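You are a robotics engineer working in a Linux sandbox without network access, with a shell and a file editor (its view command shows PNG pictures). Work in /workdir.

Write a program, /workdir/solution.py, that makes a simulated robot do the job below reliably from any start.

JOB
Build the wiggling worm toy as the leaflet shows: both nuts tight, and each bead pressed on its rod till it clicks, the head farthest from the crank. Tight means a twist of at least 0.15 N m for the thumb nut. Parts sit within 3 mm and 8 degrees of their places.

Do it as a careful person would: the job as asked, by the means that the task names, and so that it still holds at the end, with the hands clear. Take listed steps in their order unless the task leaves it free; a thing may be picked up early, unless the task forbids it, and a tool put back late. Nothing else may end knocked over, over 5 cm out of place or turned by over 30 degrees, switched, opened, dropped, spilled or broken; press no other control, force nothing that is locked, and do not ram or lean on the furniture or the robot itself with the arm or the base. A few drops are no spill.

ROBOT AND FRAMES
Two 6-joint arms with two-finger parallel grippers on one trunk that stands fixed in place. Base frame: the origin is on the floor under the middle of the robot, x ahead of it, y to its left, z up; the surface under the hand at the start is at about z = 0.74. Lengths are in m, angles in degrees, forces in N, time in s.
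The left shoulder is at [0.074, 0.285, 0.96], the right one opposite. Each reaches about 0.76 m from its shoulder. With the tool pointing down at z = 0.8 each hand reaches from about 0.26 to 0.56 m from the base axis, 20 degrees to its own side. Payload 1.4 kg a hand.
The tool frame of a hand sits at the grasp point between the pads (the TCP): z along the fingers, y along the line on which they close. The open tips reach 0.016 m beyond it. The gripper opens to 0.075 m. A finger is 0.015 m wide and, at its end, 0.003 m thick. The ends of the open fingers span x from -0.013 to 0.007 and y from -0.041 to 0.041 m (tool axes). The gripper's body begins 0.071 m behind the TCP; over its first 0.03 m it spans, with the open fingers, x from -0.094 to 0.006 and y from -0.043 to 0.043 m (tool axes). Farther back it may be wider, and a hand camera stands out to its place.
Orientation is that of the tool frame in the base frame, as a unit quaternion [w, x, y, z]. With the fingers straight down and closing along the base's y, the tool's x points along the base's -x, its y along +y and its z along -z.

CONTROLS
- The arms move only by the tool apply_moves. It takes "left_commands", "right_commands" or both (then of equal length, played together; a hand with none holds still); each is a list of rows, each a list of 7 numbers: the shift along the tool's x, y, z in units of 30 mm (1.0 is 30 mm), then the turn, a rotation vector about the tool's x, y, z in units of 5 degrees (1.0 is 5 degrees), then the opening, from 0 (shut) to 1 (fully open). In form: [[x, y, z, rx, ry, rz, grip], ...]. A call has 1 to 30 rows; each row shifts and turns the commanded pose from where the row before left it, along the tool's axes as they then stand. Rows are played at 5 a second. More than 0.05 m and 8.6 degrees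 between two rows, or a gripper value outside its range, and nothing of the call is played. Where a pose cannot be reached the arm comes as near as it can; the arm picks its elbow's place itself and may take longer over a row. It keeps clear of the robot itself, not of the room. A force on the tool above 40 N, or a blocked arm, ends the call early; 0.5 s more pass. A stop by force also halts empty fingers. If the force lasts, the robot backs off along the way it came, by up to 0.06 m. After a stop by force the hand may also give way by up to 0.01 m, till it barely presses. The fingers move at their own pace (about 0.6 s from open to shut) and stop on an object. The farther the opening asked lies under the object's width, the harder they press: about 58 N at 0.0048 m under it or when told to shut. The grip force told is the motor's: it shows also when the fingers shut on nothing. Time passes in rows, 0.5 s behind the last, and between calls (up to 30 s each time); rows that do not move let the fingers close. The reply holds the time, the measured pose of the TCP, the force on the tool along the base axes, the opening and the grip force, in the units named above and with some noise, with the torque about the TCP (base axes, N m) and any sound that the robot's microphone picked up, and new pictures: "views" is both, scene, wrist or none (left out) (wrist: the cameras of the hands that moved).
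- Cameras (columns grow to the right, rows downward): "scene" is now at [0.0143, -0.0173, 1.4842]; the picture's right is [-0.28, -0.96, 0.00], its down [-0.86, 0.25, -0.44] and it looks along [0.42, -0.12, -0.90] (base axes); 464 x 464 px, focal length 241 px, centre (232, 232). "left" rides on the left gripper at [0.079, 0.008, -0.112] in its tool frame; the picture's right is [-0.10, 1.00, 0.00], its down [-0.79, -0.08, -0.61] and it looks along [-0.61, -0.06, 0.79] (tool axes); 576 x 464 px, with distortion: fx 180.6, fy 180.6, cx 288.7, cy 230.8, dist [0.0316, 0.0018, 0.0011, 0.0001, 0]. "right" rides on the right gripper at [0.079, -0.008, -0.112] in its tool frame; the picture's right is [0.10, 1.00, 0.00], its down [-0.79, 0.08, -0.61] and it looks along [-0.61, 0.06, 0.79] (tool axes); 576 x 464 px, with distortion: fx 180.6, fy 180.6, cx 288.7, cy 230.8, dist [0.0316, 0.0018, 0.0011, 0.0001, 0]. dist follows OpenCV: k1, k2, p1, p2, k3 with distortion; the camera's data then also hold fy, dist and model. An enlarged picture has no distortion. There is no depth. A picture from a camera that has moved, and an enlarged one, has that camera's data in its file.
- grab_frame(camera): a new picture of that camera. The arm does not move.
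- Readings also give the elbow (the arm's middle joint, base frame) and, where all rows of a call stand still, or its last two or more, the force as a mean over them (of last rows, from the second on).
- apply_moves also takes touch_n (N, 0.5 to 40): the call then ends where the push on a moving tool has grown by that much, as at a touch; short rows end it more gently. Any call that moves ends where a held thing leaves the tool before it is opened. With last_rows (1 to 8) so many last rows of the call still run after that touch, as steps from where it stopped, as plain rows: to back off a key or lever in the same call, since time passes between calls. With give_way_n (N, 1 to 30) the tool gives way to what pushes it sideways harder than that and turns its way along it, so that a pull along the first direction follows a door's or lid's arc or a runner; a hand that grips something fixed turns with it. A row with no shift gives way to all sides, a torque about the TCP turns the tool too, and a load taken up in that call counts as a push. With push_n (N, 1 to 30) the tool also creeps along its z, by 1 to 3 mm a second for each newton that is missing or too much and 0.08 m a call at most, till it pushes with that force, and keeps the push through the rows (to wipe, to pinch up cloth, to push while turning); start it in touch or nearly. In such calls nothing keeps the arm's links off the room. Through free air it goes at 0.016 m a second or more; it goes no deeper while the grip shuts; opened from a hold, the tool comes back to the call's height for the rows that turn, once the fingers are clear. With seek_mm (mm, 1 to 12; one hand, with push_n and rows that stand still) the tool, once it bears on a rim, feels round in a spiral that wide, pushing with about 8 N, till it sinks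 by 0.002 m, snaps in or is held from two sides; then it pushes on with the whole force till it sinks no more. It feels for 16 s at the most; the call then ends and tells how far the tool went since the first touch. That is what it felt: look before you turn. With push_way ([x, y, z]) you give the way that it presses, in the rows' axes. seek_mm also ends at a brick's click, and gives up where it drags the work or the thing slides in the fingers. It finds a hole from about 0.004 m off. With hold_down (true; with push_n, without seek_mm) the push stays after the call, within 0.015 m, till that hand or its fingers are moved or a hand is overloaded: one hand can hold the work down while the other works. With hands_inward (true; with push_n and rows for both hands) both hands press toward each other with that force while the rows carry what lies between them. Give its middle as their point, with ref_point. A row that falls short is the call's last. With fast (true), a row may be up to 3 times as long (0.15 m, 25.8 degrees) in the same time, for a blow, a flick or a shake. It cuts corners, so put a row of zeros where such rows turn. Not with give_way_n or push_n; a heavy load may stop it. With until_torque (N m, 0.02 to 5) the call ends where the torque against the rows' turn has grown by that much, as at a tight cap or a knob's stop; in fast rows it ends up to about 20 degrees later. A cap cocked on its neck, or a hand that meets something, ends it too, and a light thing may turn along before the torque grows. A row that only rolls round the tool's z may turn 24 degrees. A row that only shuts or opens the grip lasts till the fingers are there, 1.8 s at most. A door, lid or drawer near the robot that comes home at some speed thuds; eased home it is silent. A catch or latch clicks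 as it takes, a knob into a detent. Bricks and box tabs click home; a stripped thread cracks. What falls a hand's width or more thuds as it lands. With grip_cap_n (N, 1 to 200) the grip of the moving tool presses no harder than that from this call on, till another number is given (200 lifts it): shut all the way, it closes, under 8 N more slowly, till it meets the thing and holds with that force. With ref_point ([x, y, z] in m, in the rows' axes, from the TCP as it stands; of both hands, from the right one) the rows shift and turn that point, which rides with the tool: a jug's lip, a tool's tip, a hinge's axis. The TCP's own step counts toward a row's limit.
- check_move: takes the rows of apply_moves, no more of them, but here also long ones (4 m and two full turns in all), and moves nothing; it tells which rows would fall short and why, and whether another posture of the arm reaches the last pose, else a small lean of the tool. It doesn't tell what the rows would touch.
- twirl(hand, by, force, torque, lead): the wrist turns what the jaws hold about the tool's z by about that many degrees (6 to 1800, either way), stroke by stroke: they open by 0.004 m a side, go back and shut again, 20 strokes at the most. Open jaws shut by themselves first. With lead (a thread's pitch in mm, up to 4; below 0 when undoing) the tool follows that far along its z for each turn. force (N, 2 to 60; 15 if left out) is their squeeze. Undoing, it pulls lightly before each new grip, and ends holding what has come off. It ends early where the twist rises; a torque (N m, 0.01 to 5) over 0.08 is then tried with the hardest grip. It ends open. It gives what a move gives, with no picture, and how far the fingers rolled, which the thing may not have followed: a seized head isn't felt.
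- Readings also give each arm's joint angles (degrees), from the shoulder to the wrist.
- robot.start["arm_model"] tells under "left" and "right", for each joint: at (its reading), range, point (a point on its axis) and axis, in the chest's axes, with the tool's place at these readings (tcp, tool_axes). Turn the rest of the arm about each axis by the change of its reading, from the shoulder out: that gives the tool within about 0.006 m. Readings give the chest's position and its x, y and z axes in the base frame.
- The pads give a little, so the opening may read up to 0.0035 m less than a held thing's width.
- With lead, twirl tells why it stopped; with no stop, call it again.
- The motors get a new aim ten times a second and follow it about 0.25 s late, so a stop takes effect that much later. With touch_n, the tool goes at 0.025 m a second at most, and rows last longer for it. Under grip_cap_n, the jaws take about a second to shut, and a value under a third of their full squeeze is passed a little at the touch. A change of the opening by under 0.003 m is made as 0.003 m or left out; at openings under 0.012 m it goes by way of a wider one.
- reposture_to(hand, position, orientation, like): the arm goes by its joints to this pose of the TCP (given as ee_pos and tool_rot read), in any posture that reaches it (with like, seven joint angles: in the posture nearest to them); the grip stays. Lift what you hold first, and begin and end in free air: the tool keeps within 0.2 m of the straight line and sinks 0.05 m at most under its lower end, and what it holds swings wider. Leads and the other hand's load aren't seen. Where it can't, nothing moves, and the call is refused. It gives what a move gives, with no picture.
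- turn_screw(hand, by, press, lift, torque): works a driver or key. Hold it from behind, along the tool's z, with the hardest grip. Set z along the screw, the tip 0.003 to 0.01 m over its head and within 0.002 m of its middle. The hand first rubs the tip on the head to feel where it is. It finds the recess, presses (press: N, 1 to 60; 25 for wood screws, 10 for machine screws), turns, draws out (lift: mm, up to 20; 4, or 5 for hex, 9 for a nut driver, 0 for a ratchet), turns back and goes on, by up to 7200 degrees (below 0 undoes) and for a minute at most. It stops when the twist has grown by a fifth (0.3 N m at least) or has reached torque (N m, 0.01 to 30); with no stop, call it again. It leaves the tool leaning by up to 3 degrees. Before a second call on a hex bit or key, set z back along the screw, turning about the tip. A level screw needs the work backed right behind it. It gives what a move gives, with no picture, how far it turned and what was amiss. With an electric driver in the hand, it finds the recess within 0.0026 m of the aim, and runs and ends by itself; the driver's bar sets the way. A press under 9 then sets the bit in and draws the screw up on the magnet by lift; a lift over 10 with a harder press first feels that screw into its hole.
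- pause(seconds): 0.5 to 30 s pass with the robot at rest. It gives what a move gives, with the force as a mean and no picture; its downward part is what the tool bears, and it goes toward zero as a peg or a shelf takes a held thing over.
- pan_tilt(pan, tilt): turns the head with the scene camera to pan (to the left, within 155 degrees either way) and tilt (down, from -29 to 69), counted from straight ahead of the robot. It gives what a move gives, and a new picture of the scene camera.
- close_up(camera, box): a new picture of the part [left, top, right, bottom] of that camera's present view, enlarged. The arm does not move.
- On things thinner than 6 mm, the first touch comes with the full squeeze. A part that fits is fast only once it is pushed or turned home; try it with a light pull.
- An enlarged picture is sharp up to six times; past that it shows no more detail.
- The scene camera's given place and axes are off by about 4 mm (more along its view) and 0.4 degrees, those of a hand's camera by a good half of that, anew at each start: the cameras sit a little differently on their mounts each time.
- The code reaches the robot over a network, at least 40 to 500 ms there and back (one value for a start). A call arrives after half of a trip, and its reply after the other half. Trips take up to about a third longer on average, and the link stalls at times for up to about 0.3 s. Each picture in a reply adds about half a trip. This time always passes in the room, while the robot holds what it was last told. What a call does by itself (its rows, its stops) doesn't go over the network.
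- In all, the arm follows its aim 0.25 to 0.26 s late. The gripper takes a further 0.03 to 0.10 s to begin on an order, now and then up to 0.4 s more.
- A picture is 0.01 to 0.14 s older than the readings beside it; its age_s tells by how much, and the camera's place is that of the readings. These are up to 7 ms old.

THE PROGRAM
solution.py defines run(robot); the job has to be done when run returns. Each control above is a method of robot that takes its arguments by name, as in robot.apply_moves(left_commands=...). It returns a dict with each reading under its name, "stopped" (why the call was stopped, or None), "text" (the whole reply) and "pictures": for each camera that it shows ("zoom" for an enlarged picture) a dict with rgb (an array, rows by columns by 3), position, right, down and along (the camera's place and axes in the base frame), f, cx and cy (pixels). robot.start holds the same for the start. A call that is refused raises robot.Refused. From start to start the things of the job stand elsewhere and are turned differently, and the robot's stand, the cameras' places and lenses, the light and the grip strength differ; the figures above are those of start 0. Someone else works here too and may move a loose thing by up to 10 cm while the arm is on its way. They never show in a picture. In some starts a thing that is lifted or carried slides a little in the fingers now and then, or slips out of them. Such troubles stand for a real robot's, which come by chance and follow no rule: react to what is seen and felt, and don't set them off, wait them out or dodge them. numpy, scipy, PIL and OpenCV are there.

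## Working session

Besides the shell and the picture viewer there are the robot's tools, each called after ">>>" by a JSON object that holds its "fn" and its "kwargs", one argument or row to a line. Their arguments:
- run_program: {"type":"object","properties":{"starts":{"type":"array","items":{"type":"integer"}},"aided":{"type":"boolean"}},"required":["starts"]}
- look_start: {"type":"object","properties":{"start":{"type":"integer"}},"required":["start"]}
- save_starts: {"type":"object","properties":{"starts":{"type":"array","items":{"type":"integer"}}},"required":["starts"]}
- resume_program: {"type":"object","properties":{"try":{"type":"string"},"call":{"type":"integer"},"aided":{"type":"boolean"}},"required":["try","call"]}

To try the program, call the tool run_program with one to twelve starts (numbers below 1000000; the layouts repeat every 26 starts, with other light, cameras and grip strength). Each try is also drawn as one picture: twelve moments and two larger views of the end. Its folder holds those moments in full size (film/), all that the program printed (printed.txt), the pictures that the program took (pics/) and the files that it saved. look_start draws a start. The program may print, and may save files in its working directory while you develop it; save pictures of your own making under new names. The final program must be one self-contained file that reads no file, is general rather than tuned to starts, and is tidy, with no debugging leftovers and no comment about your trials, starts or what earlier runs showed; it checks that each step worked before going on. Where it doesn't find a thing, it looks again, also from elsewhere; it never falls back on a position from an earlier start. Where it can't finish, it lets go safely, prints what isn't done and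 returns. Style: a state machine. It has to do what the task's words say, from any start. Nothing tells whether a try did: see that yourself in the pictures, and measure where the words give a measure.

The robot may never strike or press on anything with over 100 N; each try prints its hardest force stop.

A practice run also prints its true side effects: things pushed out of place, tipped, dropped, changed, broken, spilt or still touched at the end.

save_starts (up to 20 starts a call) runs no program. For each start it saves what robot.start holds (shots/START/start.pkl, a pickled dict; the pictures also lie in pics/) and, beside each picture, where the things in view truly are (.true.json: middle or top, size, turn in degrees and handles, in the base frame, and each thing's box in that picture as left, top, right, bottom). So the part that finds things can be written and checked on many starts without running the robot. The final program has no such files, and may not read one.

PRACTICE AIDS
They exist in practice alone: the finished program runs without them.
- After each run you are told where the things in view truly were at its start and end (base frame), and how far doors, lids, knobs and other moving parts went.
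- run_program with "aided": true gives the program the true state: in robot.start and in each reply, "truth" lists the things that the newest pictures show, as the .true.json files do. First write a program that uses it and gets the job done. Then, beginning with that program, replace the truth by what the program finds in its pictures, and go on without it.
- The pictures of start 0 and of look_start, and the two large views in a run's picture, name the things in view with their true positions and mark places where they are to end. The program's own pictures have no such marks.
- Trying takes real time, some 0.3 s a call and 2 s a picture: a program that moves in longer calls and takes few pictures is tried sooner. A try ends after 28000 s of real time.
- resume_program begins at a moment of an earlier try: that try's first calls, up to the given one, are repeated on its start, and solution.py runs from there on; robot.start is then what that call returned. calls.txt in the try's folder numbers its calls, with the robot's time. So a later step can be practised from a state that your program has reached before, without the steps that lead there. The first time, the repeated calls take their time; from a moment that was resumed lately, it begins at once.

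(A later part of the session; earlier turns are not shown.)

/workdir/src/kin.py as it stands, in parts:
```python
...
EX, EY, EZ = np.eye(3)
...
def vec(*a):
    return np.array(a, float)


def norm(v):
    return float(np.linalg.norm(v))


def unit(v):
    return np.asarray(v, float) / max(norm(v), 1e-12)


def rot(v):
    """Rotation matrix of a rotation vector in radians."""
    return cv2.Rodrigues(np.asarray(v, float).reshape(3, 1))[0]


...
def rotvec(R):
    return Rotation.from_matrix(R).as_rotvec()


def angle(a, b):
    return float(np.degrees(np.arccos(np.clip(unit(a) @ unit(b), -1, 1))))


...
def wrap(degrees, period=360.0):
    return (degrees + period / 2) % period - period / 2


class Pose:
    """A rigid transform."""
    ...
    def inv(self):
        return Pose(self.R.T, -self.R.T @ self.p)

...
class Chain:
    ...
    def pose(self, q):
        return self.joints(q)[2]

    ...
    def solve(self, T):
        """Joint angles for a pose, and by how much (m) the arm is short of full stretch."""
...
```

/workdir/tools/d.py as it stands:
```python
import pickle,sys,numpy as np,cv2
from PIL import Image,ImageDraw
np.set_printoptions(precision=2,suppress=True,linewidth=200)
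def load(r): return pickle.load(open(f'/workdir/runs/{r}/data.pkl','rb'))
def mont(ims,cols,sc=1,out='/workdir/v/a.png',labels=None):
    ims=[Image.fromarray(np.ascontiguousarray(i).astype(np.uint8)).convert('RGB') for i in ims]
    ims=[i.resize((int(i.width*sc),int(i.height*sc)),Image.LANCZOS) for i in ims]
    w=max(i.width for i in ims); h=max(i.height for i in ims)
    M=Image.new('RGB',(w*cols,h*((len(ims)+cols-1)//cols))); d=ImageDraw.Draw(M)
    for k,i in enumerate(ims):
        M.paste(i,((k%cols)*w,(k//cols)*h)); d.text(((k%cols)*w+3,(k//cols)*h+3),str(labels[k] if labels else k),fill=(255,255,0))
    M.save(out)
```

View /workdir/v/a.png

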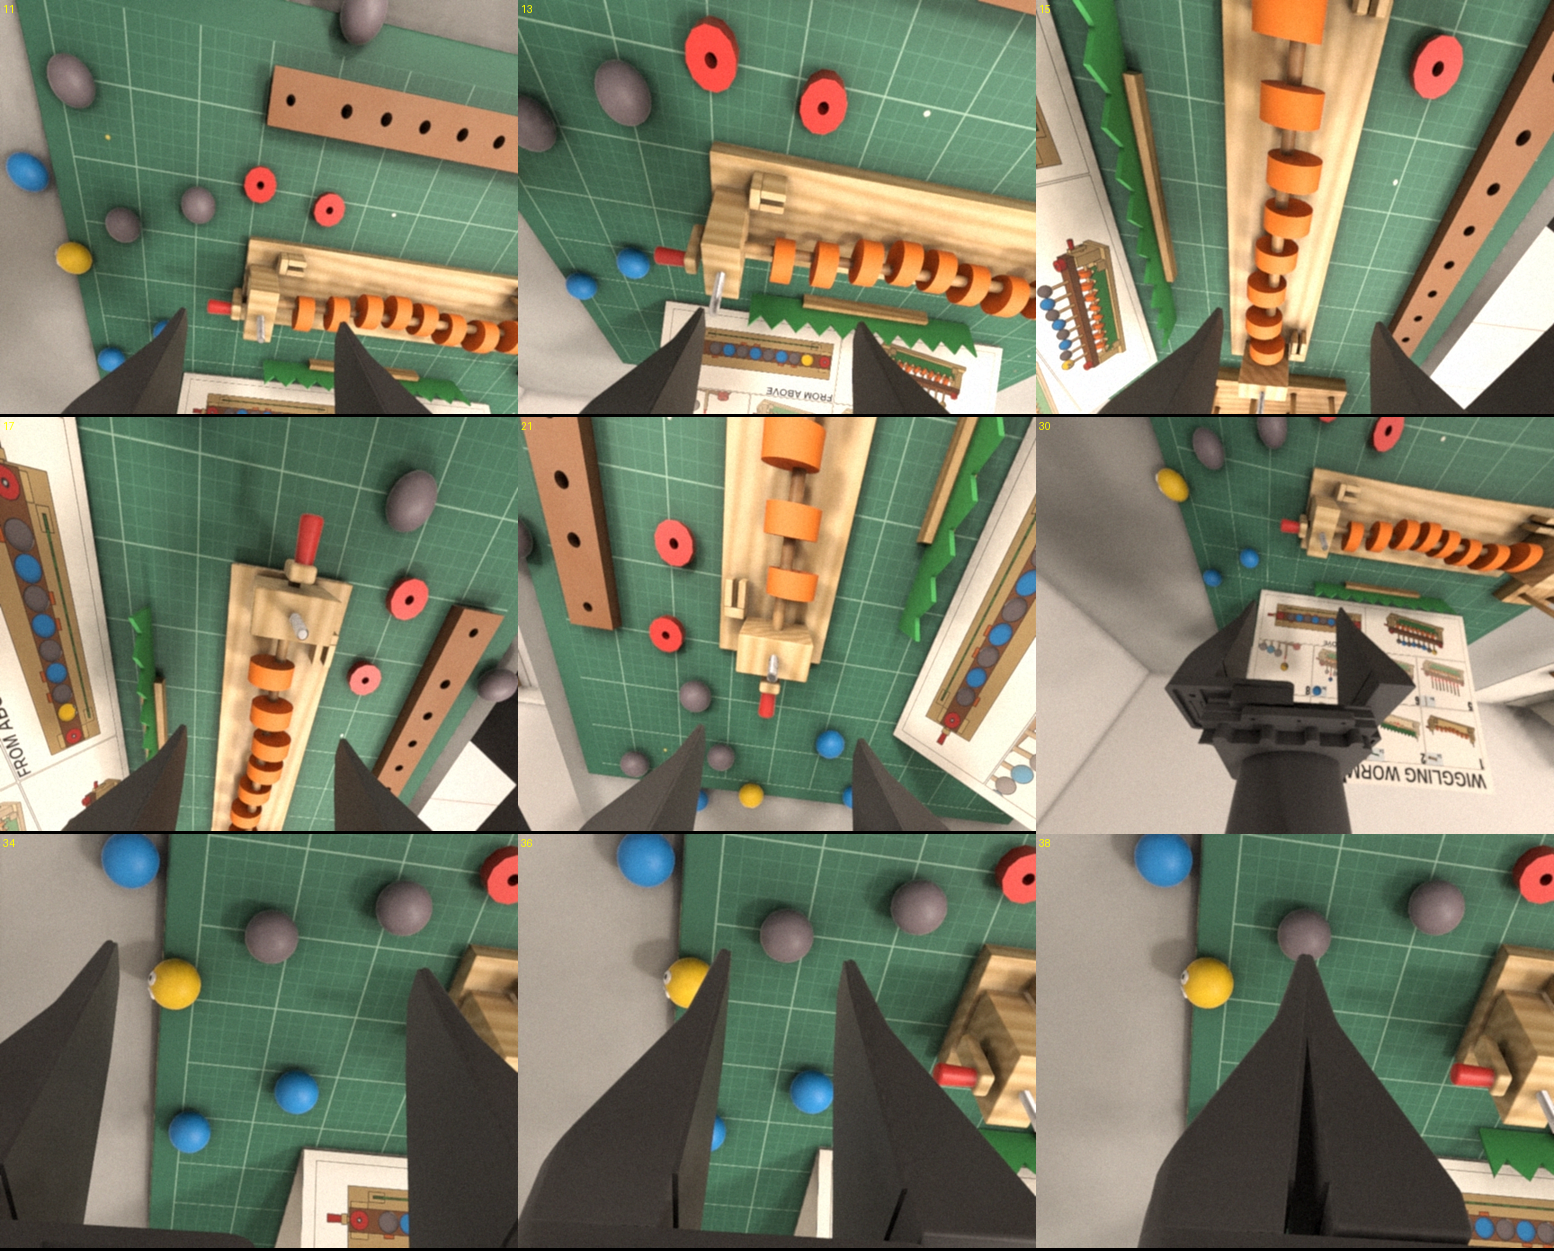

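View /workdir/v/b.png

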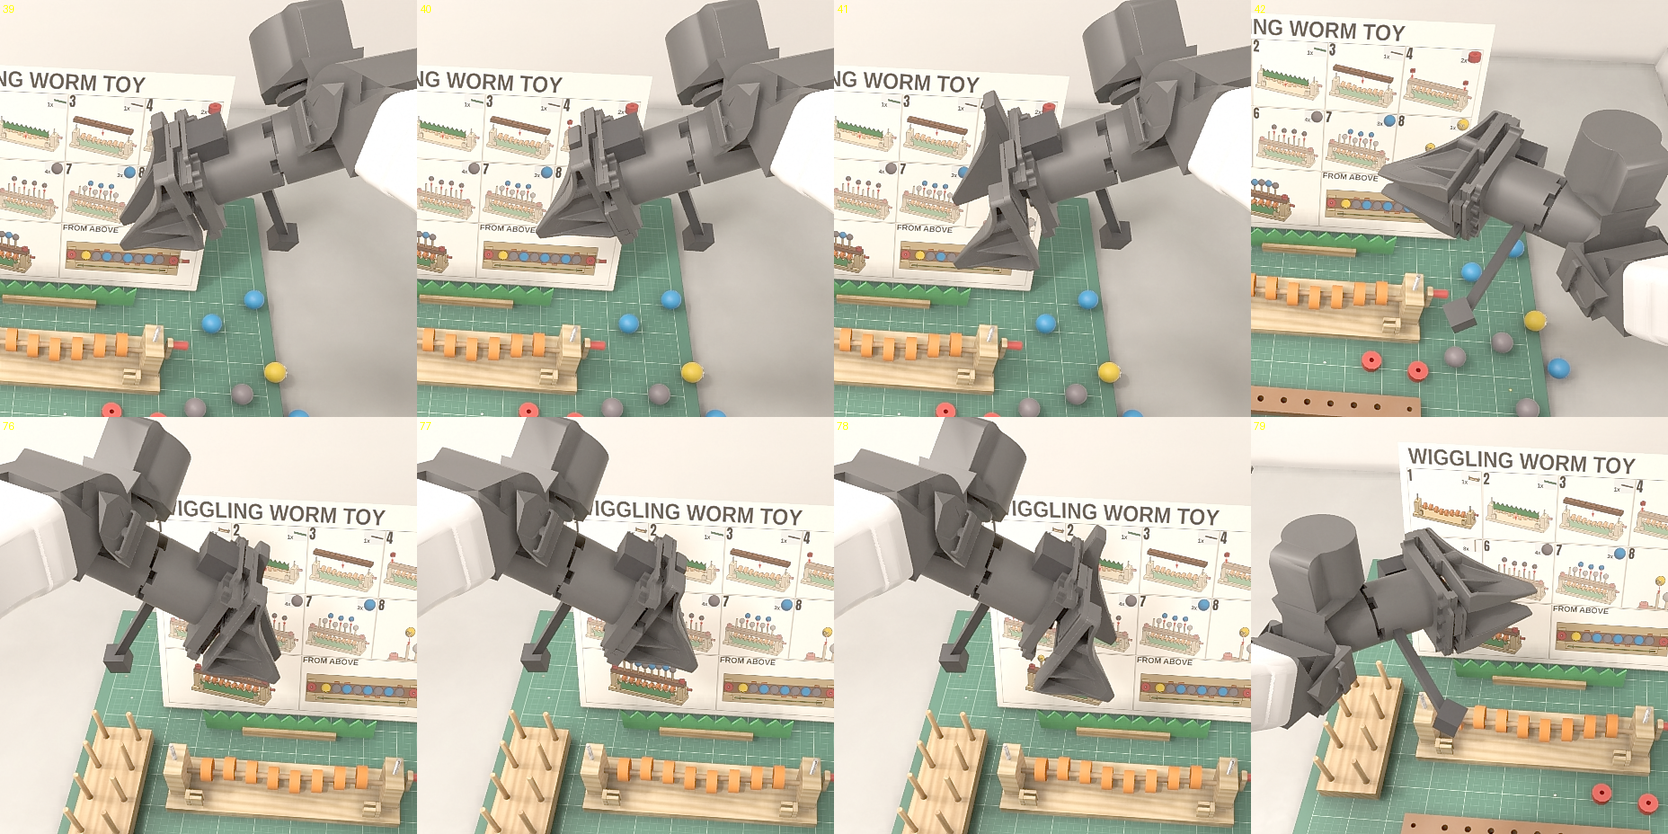

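```bash
cd /workdir; cat > src/view.py <<'EOF'


# ---------------------------------------------------------------- pictures
MAT_Z, TABLE_Z, GRID = 0.749, 0.740, 0.05


class View:
    """An enlarged (pinhole) picture and its camera's pose: x right, y down, z along the view."""

    def __init__(self, picture):
        self.rgb = np.asarray(picture["rgb"])
        self.h, self.w = self.rgb.shape[:2]
        self.f = float(picture["f"])
        self.c = vec(picture["cx"], picture["cy"]) - 0.5
        u, _, vt = np.linalg.svd(np.array([picture[k] for k in ("right", "down", "along")]).T)
        self.told = Pose(u @ vt, picture["position"])
        self.pose = self.told
        self.img = cv2.GaussianBlur(self.rgb.astype(np.float32), (0, 0), 0.7)
        self.hue, self.sat, self.val = cv2.split(cv2.cvtColor(self.img / 255, cv2.COLOR_RGB2HSV))

    def project(self, X):
        c = (np.asarray(X, float) - self.pose.p) @ self.pose.R
        return self.f * c[..., :2] / np.maximum(c[..., 2:], 1e-4) + self.c

    def rays(self, uv):
        xy = (np.asarray(uv, float) - self.c) / self.f
        d = np.concatenate([xy, np.ones_like(xy[..., :1])], -1) @ self.pose.R.T
        return d / np.linalg.norm(d, axis=-1, keepdims=True)

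    def on_level(self, uv, z):
        d = self.rays(uv)
        return self.pose.p + d * (z - self.pose.p[2]) / np.minimum(d[..., 2:], -1e-3)

    def scale(self, X):
        """Pixels per metre at a point."""
        return self.f / np.maximum((np.asarray(X) - self.pose.p) @ self.pose.R[:, 2], 1e-3)

    def inside(self, uv, margin=2.0):
        uv = np.asarray(uv)
        return np.all((uv >= margin) & (uv <= vec(self.w, self.h) - 1 - margin), -1)

    def sample(self, uv, image=None):
        image = self.img if image is None else image
        uv = np.clip(uv, 0, vec(self.w, self.h) - 1.001)
        i = uv.astype(int)
        x, y, fx, fy = i[..., 0], i[..., 1], (uv - i)[..., 0], (uv - i)[..., 1]
        if image.ndim == 3:
            fx, fy = fx[..., None], fy[..., None]
        return ((image[y, x] * (1 - fx) + image[y, x + 1] * fx) * (1 - fy)
                + (image[y + 1, x] * (1 - fx) + image[y + 1, x + 1] * fx) * fy)

    def plan(self, centre, half, step, image=None):
        """The picture laid out on a level plane: rows run along -x, columns along -y."""
        a, b = (np.arange(h, -h, -step) for h in half)
        X = np.stack(np.broadcast_arrays(a[:, None], b[None, :], 0.0), -1) + centre
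        uv = self.project(X)
        return self.sample(uv, image), self.inside(uv), X

    def mat_mask(self):
        return (self.hue > 118) & (self.hue < 185) & (self.sat > 0.16) & (self.sat < 0.62) & (self.val > 0.1)


def shrink(mask, n):
    return cv2.erode(mask.astype(np.uint8), cv2.getStructuringElement(cv2.MORPH_ELLIPSE, (2 * n + 1,) * 2)) > 0


def grow(mask, n):
    return ~shrink(~mask, n)


def grid_points(view):
    """Points on the mat's printed lines: places, normals (pixels) and how much ink they hold."""
    ok = shrink(grow(shrink(view.mat_mask(), 1), 3), 7)
    grey = np.log(view.img[..., 0] + view.img[..., 1] + view.img[..., 2] + 10)
    g = cv2.GaussianBlur(grey, (0, 0), 1.1)
    gx, gy = (cv2.Sobel(g, -1, *k, scale=0.125) for k in ((1, 0), (0, 1)))
    xx, yy, xy = (cv2.Sobel(g, -1, *k, scale=0.25) for k in ((2, 0), (0, 2), (1, 1)))
    curve = np.hypot((xx - yy) / 2, xy) - (xx + yy) / 2
    a, b = (cv2.GaussianBlur(t, (0, 0), 2.5) for t in (2 * gx * gy, gx * gx - gy * gy))
    power = cv2.GaussianBlur(gx * gx + gy * gy, (0, 0), 2.5)
    theta = np.arctan2(a, b) / 2
    nx, ny = np.cos(theta), np.sin(theta)
    t = (gx * nx + gy * ny) / np.maximum(curve, 1e-6)
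    ok &= (np.abs(t) < 0.6) & (curve > 0.012) & (np.hypot(a, b) > 0.6 * power)
    ok[:4], ok[-4:], ok[:, :4], ok[:, -4:] = False, False, False, False
    v, u = np.nonzero(ok)
    n = np.stack([nx[v, u], ny[v, u]], 1).astype(float)
    uv = np.stack([u, v], 1) + t[v, u, None] * n
    ink = view.sample(uv, g) - np.maximum(view.sample(uv + 3.5 * n, g), view.sample(uv - 3.5 * n, g))
    keep = np.nonzero(ink > max(0.045, 0.45 * np.percentile(ink, 90)))[0] if len(ink) else []
    keep = keep[::1 + len(keep) // 2500]
    return uv[keep], n[keep], ink[keep]


def tukey(r, limit):
    return np.clip(1 - (r / limit) ** 2, 0, None) ** 2


def fit_grid(views, mat, guess, spread=0.02, twist=8.0):
    """Pose of a camera from the mat's grid in its views, near a guess that is good to spread (m) and
    twist (degrees). Gives the pose and its information matrix (shift, turn), or None."""
    rays, planes, focal = [], [], []
    for view in views:
        uv, n, _ = grid_points(view)
        d = np.c_[(uv - view.c) / view.f, np.ones(len(uv))]
        rays.append(d)
        planes.append(np.c_[n, -np.sum(n * d[:, :2], 1)])
        focal.append(np.full(len(uv), view.f))
    rays, planes, focal = np.vstack(rays), np.vstack(planes), np.concatenate(focal)
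    start = mat.inv() @ guess
    R, p = start.R, start.p.copy()
    low = (rays @ R[2]) / np.linalg.norm(rays, axis=1) < -0.25
    rays, planes, focal = rays[low], planes[low], focal[low]
    if len(rays) < 80:
        return None
    planes = planes / np.linalg.norm(planes, axis=1, keepdims=True)
    index = np.arange(len(rays))
    for limit in (0.25, 0.18, 0.12, 0.08, 0.06, 0.05):
        n = planes @ R.T
        along = np.argmin(np.abs(n[:, :2]), 1)
        r, J = n[index, along], np.cross(n, np.eye(3)[along])
        w = tukey(r, limit) / 0.1 ** 2
        hold = np.radians(twist) ** -2
        R = rot(-np.linalg.solve(J.T @ (J * w[:, None]) + hold * np.eye(3),
                                 J.T @ (w * r) + hold * rotvec(R @ start.R.T))) @ R
    keep = np.abs(r) < 0.08
    rays, across, focal = rays[keep], 1 - along[keep], focal[keep]
    if min(np.sum(across == 0), np.sum(across == 1)) < 25:
        return None
    index = np.arange(len(rays))
    d = rays @ R.T
    slope = -d[index, across] / d[:, 2]
    bins, found = 50, []
    offsets = wrap(-(np.arange(bins) + 0.5) * GRID / bins, GRID)
    kernel = np.fft.rfft(np.exp(-0.5 * (wrap(np.arange(bins), bins) / 1.2) ** 2))
    for dz in np.arange(-spread * 1.5, spread * 1.5 + 1e-9, min(p[2] / 150, spread / 2)):
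        shift, score = vec(0, 0, dz), 0.0
        for k in (0, 1):
            phase = (p[k] + (p[2] + dz) * slope[across == k]) % GRID
            votes = np.fft.irfft(np.fft.rfft(np.histogram(phase, bins, (0, GRID))[0]) * kernel, bins)
            votes *= np.exp(-0.1 * (offsets / spread) ** 2)
            shift[k], score = offsets[np.argmax(votes)], score + votes.max()
        found.append((score * np.exp(-0.03 * (dz / spread) ** 2), shift))
    p = p + max(found, key=lambda f: f[0])[1]
    hold = np.diag([spread ** -2] * 3 + [np.radians(twist) ** -2] * 3)
    line = np.eye(3)[1 - across]
    for limit in (10, 7, 5, 3.5, 2.5, 1.5, 1.2, 1.0):
        d = rays @ R.T
        to = np.tile(-p, (len(d), 1))
        to[index, across] += GRID * np.round((p[across] - p[2] * d[index, across] / d[:, 2]) / GRID)
        n = np.cross(to, line)
        gain = focal / np.linalg.norm((n @ R)[:, :2], axis=1)
        r = gain * np.sum(n * d, 1)
        J = gain[:, None] * np.c_[-np.cross(line, d), np.cross(d, n)]
        w = tukey(r, limit)
        info = J.T @ (J * w[:, None])
        step = -np.linalg.solve(info + hold, J.T @ (w * r) + hold @ np.r_[p - start.p, rotvec(R @ start.R.T)])
        p, R = p + step[:3], rot(step[3:]) @ R
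    good = np.abs(r) < 0.8
    fit_grid.last = (len(r), good.mean(), np.std(r[good]), np.sum(good & (across == 0)), np.sum(good & (across == 1)))  # DEV
    if good.mean() < 0.5 or min(np.sum(good & (across == 0)), np.sum(good & (across == 1))) < 25:
        return None
    return mat @ Pose(R, p), info
EOF
cat > tools/t1.py <<'EOF'
from d import *
import time
exec(open('../src/kin.py').read()+open('../src/view.py').read())
for run,c in (('005_start15',(0.42,0.037)),('005_start2',(0.47,-0.063))):
    D=load(run); V=[View(p) for p in D]
    S=V[2:10]
    X=np.vstack([v.on_level(grid_points(v)[0],MAT_Z) for v in S])
    ph=[np.angle(np.exp(2j*np.pi*(X[:,k]-c[k])/GRID).sum())/2/np.pi*GRID for k in (0,1)]
    print(run,ph)
    mat=Pose(None,(c[0]+ph[0],c[1]+ph[1],MAT_Z))
    t=time.time(); P,info=fit_grid(S,mat,S[0].told,0.01,0.5); print(fit_grid.last,(P.p-S[0].told.p)*1e3,np.degrees(rotvec(P.R@S[0].told.R.T)),np.sqrt(np.diag(np.linalg.inv(info)))*1e3,time.time()-t)
    for v,p in zip(V,D):
        if p['cam']=='scene': v.pose=P; p['pose']=(P.R,P.p-mat.p)
    acc=0;n=1e-6
    for v in S:
        im,ok,_=v.plan(mat.p,(0.26,0.39),0.0005); acc=acc+im*ok[...,None]; n=n+ok[...,None]
    im=(acc/n); im[520,:]=255; im[:,780]=255
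    mont([im],1,out=f'../v/{run}.png')
    for i,(v,p) in enumerate(zip(V,D)):
        if p['cam']!='scene' and p['box']:
            t=time.time(); o=fit_grid([v],mat,v.told)
            if o is None: print(i,'fail',fit_grid.last); continue
            P,info=o; p['pose']=(P.R,P.p-mat.p); p['info']=info
            if run[-1]=='5' : print(i,p['cam'][0],np.array(fit_grid.last[:3]),(P.p-v.told.p)*1e3,np.degrees(rotvec(P.R@v.told.R.T)),np.sqrt(np.diag(np.linalg.inv(info)))*1e3,round(time.time()-t,2))
    D[0]['mat']=mat.p
    pickle.dump(D,open(f'../runs/{run}/data.pkl','wb'))
EOF
cd tools; python3 t1.py
```

```text
005_start15 [np.float64(0.004720380742375099), np.float64(-0.008438501950579961)]
(13754, np.float64(1.0), np.float64(0.1674515656329377), np.int64(6656), np.int64(7098)) [1.68 3.51 3.28] [ 0.03  0.13 -0.63] [0.13 0.13 0.1  0.14 0.19 0.07] 0.09420204162597656
11 r [1212.      1.      0.09] [ 2.96 -6.03  1.59] [0.4  0.87 2.93] [0.27 0.21 0.09 0.61 0.87 0.27] 0.02
13 r [2154.      1.      0.07] [ 1.36 -8.04  0.43] [-1.63  1.28  3.11] [0.12 0.12 0.08 0.44 0.58 0.19] 0.02
15 r [1180.      1.      0.06] [12.34  1.61 -2.91] [-0.36  0.19  2.95] [0.38 0.26 0.12 1.06 1.39 0.31] 0.02
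17 r [2076.      1.      0.08] [11.03  3.64 -2.94] [0.24 0.85 3.1 ] [0.19 0.26 0.06 1.   0.68 0.18] 0.02
19 r [1842.      1.      0.11] [ 8.6   1.99 -0.26] [ 0.49 -1.23  2.8 ] [0.14 0.17 0.11 0.78 0.5  0.28] 0.02
21 r [2000.      1.      0.09] [-6.33  0.65  2.29] [0.91 1.01 2.9 ] [0.16 0.19 0.08 0.64 0.53 0.19] 0.02
23 r [1699.      1.      0.09] [-4.76 -2.73  2.89] [1.3  0.09 3.01] [0.23 0.22 0.1  0.64 0.76 0.26] 0.02
25 r [1396.      1.      0.08] [ 1.68 -6.44 -1.06] [-0.78 -0.26  3.07] [0.17 0.15 0.15 0.57 0.82 0.35] 0.02
27 r [1452.      1.      0.08] [ 2.13 -6.    3.37] [-1.42  1.78  2.83] [0.19 0.15 0.17 0.48 0.93 0.34] 0.02
29 r [1060.      1.      0.09] [ 2.21 -9.74 -1.69] [-3.41  1.22  2.57] [0.16 0.24 0.21 0.48 1.   0.66] 0.02
31 r [2267.      1.      0.09] [ 2.   -6.11  1.91] [-0.17  1.06  3.24] [0.17 0.14 0.07 0.46 0.63 0.18] 0.02
33 r [970.     1.     0.08] [ 0.9  -4.35  1.85] [1.06 0.41 3.17] [0.29 0.23 0.3  1.   1.25 0.64] 0.02
34 r [2342.     1.     0.1] [ 1.41 -5.36  1.67] [1.02 0.37 2.92] [0.1  0.22 0.19 0.7  0.45 0.2 ] 0.02
35 r [2011.      1.      0.09] [ 1.33 -5.23  1.61] [1.02 0.39 2.92] [0.11 0.28 0.2  0.91 0.49 0.21] 0.02
36 r [1604.      1.      0.09] [ 1.41 -5.14  1.66] [1.07 0.39 2.91] [0.12 0.34 0.23 1.07 0.54 0.27] 0.02
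37 r [1457.      1.      0.08] [ 1.43 -5.08  1.83] [1.05 0.44 2.91] [0.17 0.34 0.23 1.08 0.65 0.28] 0.02
38 r [1374.      1.      0.07] [ 1.34 -5.12  1.78] [1.05 0.43 2.91] [0.21 0.33 0.22 1.01 0.79 0.37] 0.02
44 l [2025.      1.      0.16] [ 3.55 -4.61  1.01] [2.27 0.34 3.3 ] [0.19 0.18 0.07 0.55 0.63 0.2 ] 0.02
46 l [1604.      1.      0.22] [ 2.81 -2.69  0.03] [0.79 0.17 3.62] [0.14 0.14 0.1  0.51 0.67 0.25] 0.02
48 l [2246.      1.      0.18] [-1.07 -3.75  0.34] [ 2.54 -0.53  3.41] [0.18 0.12 0.07 0.34 0.62 0.16] 0.02
50 l [1810.      1.      0.05] [-3.29 -1.55 -0.32] [1.81 0.26 3.68] [0.18 0.12 0.11 0.47 0.66 0.22] 0.02
52 l [1419.      1.      0.07] [-7.74  3.04  3.59] [2.77 0.2  3.3 ] [0.38 0.2  0.09 0.78 1.38 0.24] 0.02
54 l [2197.      1.      0.21] [-6.31  2.01  3.74] [2.35 0.1  3.24] [0.19 0.21 0.05 0.78 0.62 0.16] 0.02
56 l [1347.      1.      0.18] [-7.18  2.14  3.36] [1.72 3.02 2.94] [0.25 0.16 0.1  0.69 0.75 0.43] 0.02
58 l [1950.      1.      0.21] [10.76  5.87 -4.69] [2.19 0.7  3.42] [0.15 0.21 0.08 0.76 0.49 0.19] 0.02
60 l [1567.      1.      0.16] [ 9.28 -1.92 -2.28] [2.48 1.04 2.9 ] [0.23 0.28 0.11 0.89 0.74 0.26] 0.02
62 l [1302.      1.      0.13] [ 1.42 -3.59  4.22] [0.92 2.11 3.48] [0.31 0.18 0.18 0.65 1.36 0.41] 0.02
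64 l [1190.      1.      0.17] [ 2.16 -2.28 -0.18] [ 0.79 -0.53  3.46] [0.41 0.22 0.27 0.84 1.94 0.45] 0.02
66 l [1106.      1.      0.19] [ 5.28  0.19 -1.88] [ 0.02 -1.06  3.09] [0.19 0.13 0.17 0.4  0.98 0.46] 0.02
68 l [1406.      1.      0.19] [ 2.82 -5.43  1.19] [1.51 0.71 3.43] [0.24 0.2  0.14 0.7  0.86 0.28] 0.02
70 l [775.     1.     0.16] [ 5.13 -4.58  2.71] [1.41 1.32 3.06] [0.71 0.53 0.37 2.36 2.74 0.8 ] 0.02
71 l [1454.      1.      0.22] [ 3.8  -3.49  1.72] [1.96 0.5  3.4 ] [0.18 0.31 0.29 1.01 0.73 0.27] 0.02
72 l [1326.      1.      0.22] [ 3.62 -3.73  1.87] [1.97 0.54 3.36] [0.21 0.36 0.32 1.19 0.86 0.27] 0.02
73 l [1087.      1.      0.23] [ 3.7  -3.73  2.  ] [1.99 0.57 3.38] [0.21 0.34 0.33 1.11 0.87 0.31] 0.02
74 l [774.     1.     0.25] [ 3.71 -4.04  2.04] [2.01 0.57 3.36] [0.23 0.44 0.39 1.47 0.97 0.43] 0.02
75 l [782.     1.     0.24] [ 3.71 -3.97  2.18] [2.03 0.58 3.4 ] [0.31 0.58 0.39 1.84 1.15 0.59] 0.02
005_start2 [np.float64(0.004441697977934064), np.float64(-0.007920921305464524)]
(14097, np.float64(1.0), np.float64(0.15443691224151607), np.int64(7035), np.int64(7062)) [-4.94  4.25  1.93] [-0.31 -0.21  0.05] [0.12 0.12 0.1  0.12 0.17 0.07] 0.08131146430969238
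```

View /workdir/v/005_start2.png

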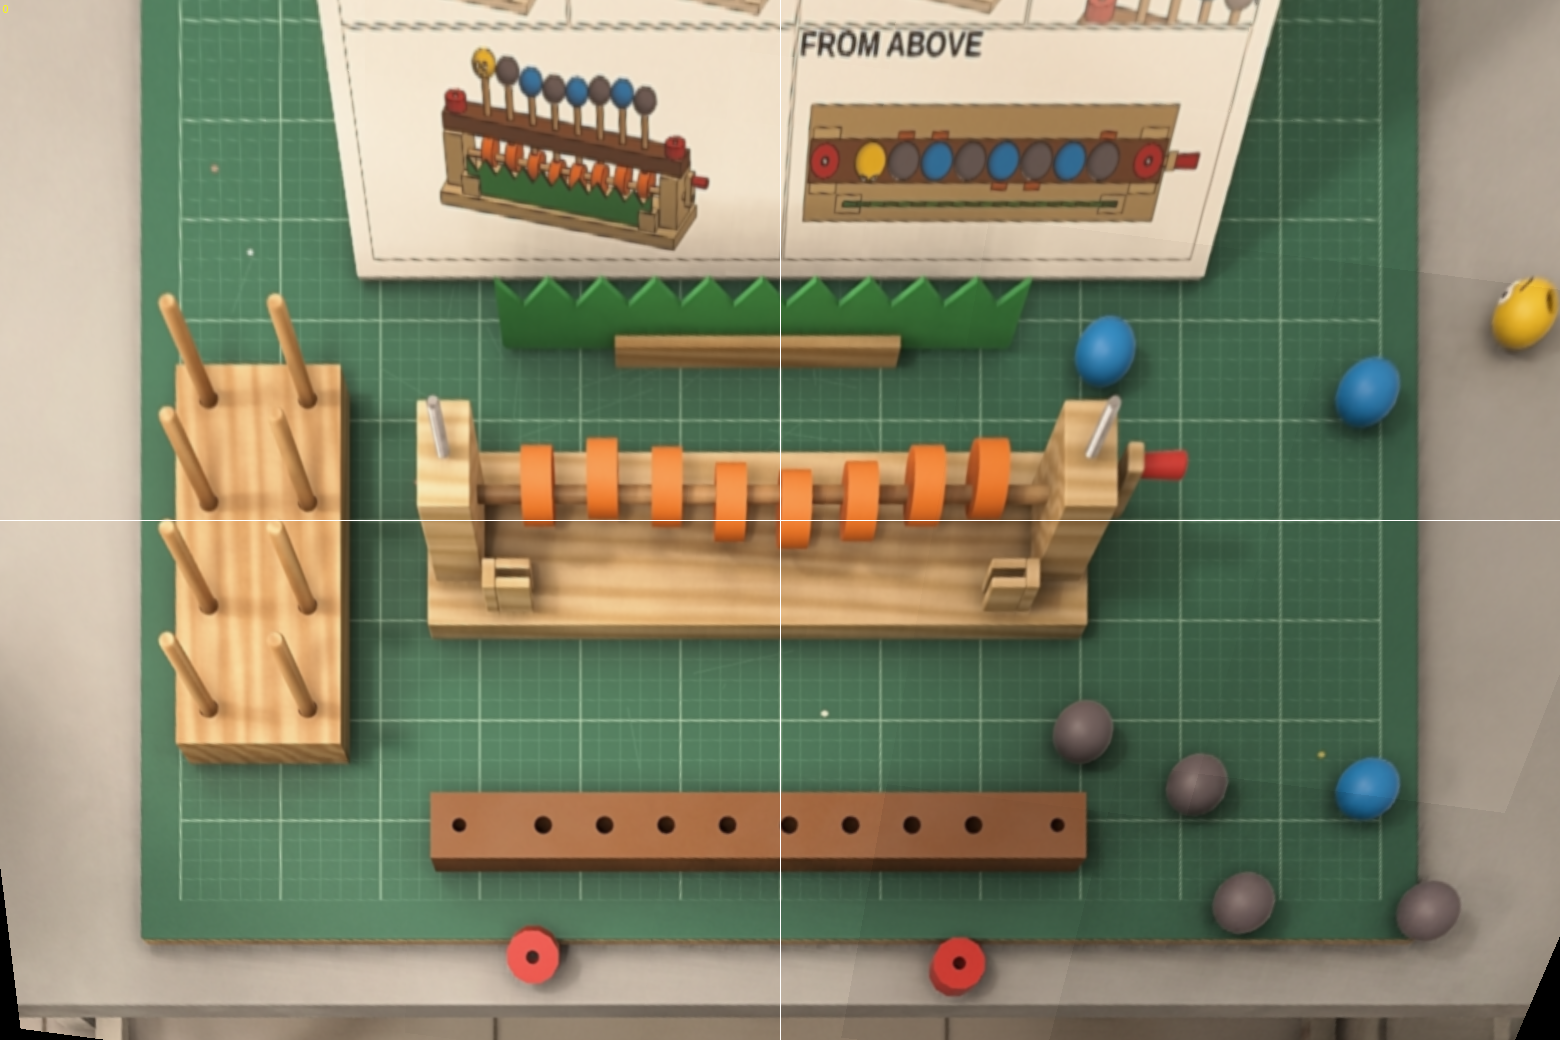

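```bash
cd /workdir; cat > src/fit.py <<'EOF'


# ---------------------------------------------------------------- fitting shapes to pictures
# An outline is an array of rows: a point on a visible edge, then the edge's direction there.
def edge(a, b, step=0.003):
    n = int(np.clip(round(norm(np.subtract(b, a)) / step), 3, 40)) if step < 1 else int(step)
    s = (np.arange(n) + 0.8) / (n + 0.6)
    return np.c_[np.outer(1 - s, a) + np.outer(s, b), np.tile(unit(np.subtract(b, a)), (n, 1))]


def ring(centre, axis, radius, n=24):
    u = unit(np.cross(axis, EX if abs(unit(axis)[0]) < 0.9 else EY))
    v = np.cross(unit(axis), u)
    a = np.arange(n)[:, None] * 2 * np.pi / n
    return np.c_[centre + radius * (np.cos(a) * u + np.sin(a) * v), np.cos(a) * v - np.sin(a) * u]


def ball_outline(centre, radius, eye, n=72):
    k = (radius / norm(centre - eye)) ** 2
    return ring(centre + k * (eye - centre), eye - centre, radius * np.sqrt(1 - k), n)


def flanks(a, b, radius, eye, n=20):
    """The two sides of a cylinder from a to b."""
    side = radius * unit(np.cross(b - a, a - eye))
    return np.vstack([edge(a + side, b + side, n), edge(b - side, a - side, n)])


def box_edges(lo, hi, counts=(8, 8, 4)):
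    rows = []
    for k in range(3):
        for i in (lo, hi):
            for j in (lo, hi):
                a = np.roll([lo[k], i[(k + 1) % 3], j[(k + 2) % 3]], k)
                rows.append(edge(a, a + (hi[k] - lo[k]) * np.eye(3)[k], counts[k]))
    return np.vstack(rows)


def behind(points, eye, boxes, pad=-0.0003):
    """Which points the boxes (low corner, high corner) hide from the eye."""
    d = eye - points
    d = np.where(np.abs(d) < 1e-9, 1e-9, d)
    hidden = np.zeros(len(points), bool)
    for lo, hi in boxes:
        a, b = (np.subtract(lo, pad) - points) / d, (np.add(hi, pad) - points) / d
        hidden |= np.maximum(np.minimum(a, b).max(1), 0) < np.minimum(np.maximum(a, b).min(1), 1)
    return hidden


def placed(pose, outline):
    return np.c_[pose @ outline[:, :3], outline[:, 3:] @ pose.R.T]


def find_edges(view, outline, reach, colour=None):
    """For each row of an outline the nearest clear edge within reach (m): place, normal and whether
    there is one. With a colour test, only edges count that have that colour on at least one side."""
    X = outline[:, :3]
    uv = view.project(X)
    t = view.project(X + 1e-4 * outline[:, 3:]) - uv
    n = np.c_[t[:, 1], -t[:, 0]] / np.maximum(np.linalg.norm(t, axis=1, keepdims=True), 1e-9)
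    span = np.clip(reach * view.scale(X), 2.0, 70.0)
    s = np.arange(-np.ceil(span.max()) - 3, np.ceil(span.max()) + 3.1, 0.5)
    at = uv[:, None] + s[:, None] * n[:, None]
    tone = np.sqrt(view.sample(at) + 4)
    rise = np.linalg.norm(tone[:, 7:-5] - tone[:, 5:-7], axis=2)
    mid = s[6:-6]
    peak = (rise >= np.roll(rise, 1, 1)) & (rise >= np.roll(rise, -1, 1)) & view.inside(at[:, 6:-6], 3)
    peak &= np.abs(mid) < span[:, None] - 0.4
    if colour is not None:
        own = view.sample(at, colour.astype(np.float32)) > 0.5
        peak &= own[:, 11:-1] | own[:, 1:-11]
    score = np.minimum(rise, 0.8 + 0.2 * rise) * peak * (1 - 0.5 * (mid / span[:, None]) ** 2)
    i, k = np.arange(len(X)), np.clip(np.argmax(score, 1), 1, len(mid) - 2)
    a, b, c = rise[i, k - 1], rise[i, k], rise[i, k + 1]
    offset = mid[k] + 0.25 * np.clip((a - c) / np.minimum(a - 2 * b + c, -1e-6), -1, 1)
    return uv + offset[:, None] * n, n, (score[i, k] > 0) & (b > 0.22)


class Fit:
    """Fits the numbers x of a shape to edges in views. shape(x, view) gives its outline and which rows
    can be seen; x stays near its first value within about sigma. The search narrows over reaches (m)."""

    def __init__(self, views, shape, x, sigma, reaches, colour=None):
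        first, sigma = np.array(x, float), np.asarray(sigma, float)
        self.x = first.copy()
        masks = [colour(v) if colour else None for v in views]
        for reach in reaches:
            J, r, limit, self.marks, expected = [], [], [], [], 0
            for view, mask in zip(views, masks):
                outline, seen = shape(self.x, view)
                seen = seen & view.inside(view.project(outline[:, :3]), 4)
                if not seen.any():
                    continue
                expected += seen.sum()
                found, n, ok = find_edges(view, outline[seen], reach, mask)
                rows, found, n = np.nonzero(seen)[0][ok], found[ok], n[ok]
                uv = view.project(outline[rows, :3])
                moved = [view.project(shape(self.x + d, view)[0][rows, :3]) for d in 1e-6 * np.eye(len(first))]
                J.append(np.stack([np.sum((m - uv) * n, 1) for m in moved], 1) / 1e-6)
                r.append(np.sum((uv - found) * n, 1))
                limit.append(np.clip(reach * view.scale(outline[rows, :3]), 1.6, 70.0))
                self.marks.append((view, rows, found))
            self.share, self.count, self.error = 0.0, 0, sigma
            if not sum(map(len, r)):
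                return
            J, r, limit, step = np.vstack(J), np.concatenate(r), np.concatenate(limit), np.zeros(len(first))
            for k in (1.5, 1.0, 0.8, 0.6, 0.5, 0.5):
                w = tukey(r + J @ step, k * limit) / (0.5 * limit) ** 2
                info = J.T @ (J * w[:, None]) + np.diag(sigma ** -2)
                step = -np.linalg.solve(info, J.T @ (w * r) + (self.x - first) / sigma ** 2)
            self.x = self.x + step
            self.good = np.abs(r + J @ step) < 0.5 * limit
            self.count = int(self.good.sum())
            self.share = self.count / expected
            self.error = np.sqrt(np.diag(np.linalg.inv(info)))
EOF
cat >> tools/d.py <<'EOF'
def draw(view,fit=None,pts=None,sc=2,crop=None):
    im=cv2.resize(view.rgb,None,fx=sc,fy=sc,interpolation=cv2.INTER_CUBIC)
    def dot(p,c): cv2.circle(im,tuple(int(round(x)) for x in np.clip((np.array(p)+.5)*sc*8-4,-1e5,1e5)),10,c,-1,cv2.LINE_AA,3)
    if pts is not None:
        for p in view.project(pts): dot(p,(255,0,255))
    if fit is not None and fit.count:
        k=0
        for v,rows,found in fit.marks:
            if v is view:
                for p,g in zip(found,fit.good[k:]): dot(p,(0,255,255) if g else (255,0,0))
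            k+=len(rows)
    if crop is not None:
        u,v=view.project(crop[0])*sc; h=crop[1]; im=cv2.getRectSubPix(im,(2*h,2*h),(float(u),float(v)))
    return im
EOF
cat > tools/t2.py <<'EOF'
from d import *
import time
exec(''.join(open(f'../src/{n}.py').read() for n in ('kin','view','fit')))
P0=dict(cx=-16,cy=10.5,bx0=-43,bx1=42,by=163,bh=12,px=23.5,py0=134,py1=158,ph=73,sy=146,sr=3,sh=107,jx0=-37,jx1=-32.5,jx2=-28,jx3=-23,jy0=112,jy1=127,jy2=133,jh=30,camr=17,camw=7,camz=45,came=6,camph=0,camd=50,camp=30,
 rx0=-105,rx1=80,ry0=203,ry1=285,rh=20,hx0=91,hx1=97,hy=70,hh=15,card=100,rodx=-90,rody0=219,rody1=267,rodp=50,rodh=85,rodr=4)
K=list(P0)
def shape(x,view):
    g=type('G',(),dict(zip(K,x)))
    F=Pose(None,(g.cx,g.cy,0)); eye=F.inv()@view.pose.p
    B=[((g.bx0,-g.by,0),(g.bx1,g.by,g.bh)),((g.rx0,g.ry0,0),(g.rx1,g.ry1,g.rh)),((g.hx0,-g.hy,0),(g.hx1,g.hy,g.hh))]
    O=[box_edges(*b,(16,30,3)) for b in B]
    for s in (-1,1):
        for lo,hi in (((-g.px,g.py0,g.bh),(g.px,g.py1,g.ph)),((g.jx0,g.jy0,g.bh),(g.jx1,g.jy1,g.jh)),((g.jx2,g.jy0,g.bh),(g.jx3,g.jy1,g.jh)),((g.jx0,g.jy1,g.bh),(g.jx3,g.jy2,g.jh))):
            a,b=vec(*lo)*[1,s,1],vec(*hi)*[1,s,1]; B.append((np.minimum(a,b),np.maximum(a,b))); O.append(box_edges(*B[-1],(6,6,6)))
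        O+=[flanks(vec(0,s*g.sy,g.ph),vec(0,s*g.sy,g.sh),g.sr,eye,10),ring(vec(0,s*g.sy,g.sh),EZ,g.sr,12)]
    n0=sum(map(len,O)); C=[]
    for i in range(8):
        a=np.radians(1e3*(g.camph+g.camd*i)); c=vec(g.came*np.sin(a),(3.5-i)*g.camp,g.camz+g.came*np.cos(a))
        O+=[flanks(c-g.camw*EY,c+g.camw*EY,g.camr,eye,4),ring(c+g.camw*EY*np.sign(eye[1]-c[1]),EY,g.camr,16)]
        C.append((c-[g.camr*.9,g.camw,g.camr*.9],c+[g.camr*.9,g.camw,g.camr*.9]))
        c=vec(g.rodx+g.rodp*(i%4),(g.rody0,g.rody1)[i//4],0)
        O+=[flanks(c+g.rh*EZ,c+g.rodh*EZ,g.rodr,eye,10),ring(c+g.rodh*EZ,EZ,g.rodr,10)]
    O=np.vstack(O); seen=~behind(O[:,:3],eye,B); seen[:n0]&=~behind(O[:n0,:3],eye,C)
    O=placed(F,O)
    seen&=view.sample(view.project(O[:,:3]),view.dark)<0.5
    return O,seen
R=[]
for run in ('005_start15','005_start2'):
    V=[]
    for p in load(run)[2:]:
        if 'pose' in p and not (p['cam']=='scene' and 'q' in p) and p['f']!=0:
            v=View(p); v.pose=Pose(*p['pose']); v.dark=grow(shrink((v.val<0.3)&(v.sat<0.3),3),8).astype(np.float32); V.append(v)
    f=Fit(V,shape,np.array(list(P0.values()))/1e3,[0.02]*len(K),[0.003,0.002,0.002,0.001,0.001,0.0007,0.0005])
    R.append(f.x*1e3); print(f.share)
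print('; '.join(f'{k} {a:.2f} {b:.2f}' for k,a,b in zip(K,*R)))
mont([draw(v,f,sc=2) for v in (V[6],V[7],V[9],V[11])],2,0.75)
EOF
cd tools; time python3 t2.py
```

```text
0.8218363273453094
0.8247635271439459
cx -14.60 -14.60; cy 12.41 12.39; bx0 -45.06 -45.03; bx1 39.91 39.90; by 161.94 162.06; bh 13.92 13.75; px 23.94 23.92; py0 134.17 134.13; py1 157.84 157.93; ph 73.53 73.58; sy 146.00 146.00; sr 2.94 2.91; sh 107.11 106.90; jx0 -38.86 -38.72; jx1 -34.03 -33.95; jx2 -30.02 -33.86; jx3 -25.15 -25.20; jy0 110.26 110.27; jy1 127.03 126.53; jy2 132.80 132.82; jh 35.49 35.36; camr 15.90 15.88; camw 7.06 7.05; camz 44.06 44.01; came 6.01 6.02; camph -0.32 -0.14; camd 60.05 60.04; camp 30.00 30.00; rx0 -107.03 -107.04; rx1 77.06 77.19; ry0 202.90 202.92; ry1 283.06 283.05; rh 21.89 21.84; hx0 90.91 90.91; hx1 96.91 96.88; hy 70.25 70.28; hh 14.05 13.99; card 100.00 100.00; rodx -89.94 -89.93; rody0 218.98 218.98; rody1 267.03 267.02; rodp 49.98 49.99; rodh 84.06 84.03; rodr 3.88 3.85
real	3m27.772s
user	3m29.099s
sys	0m0.556s
```

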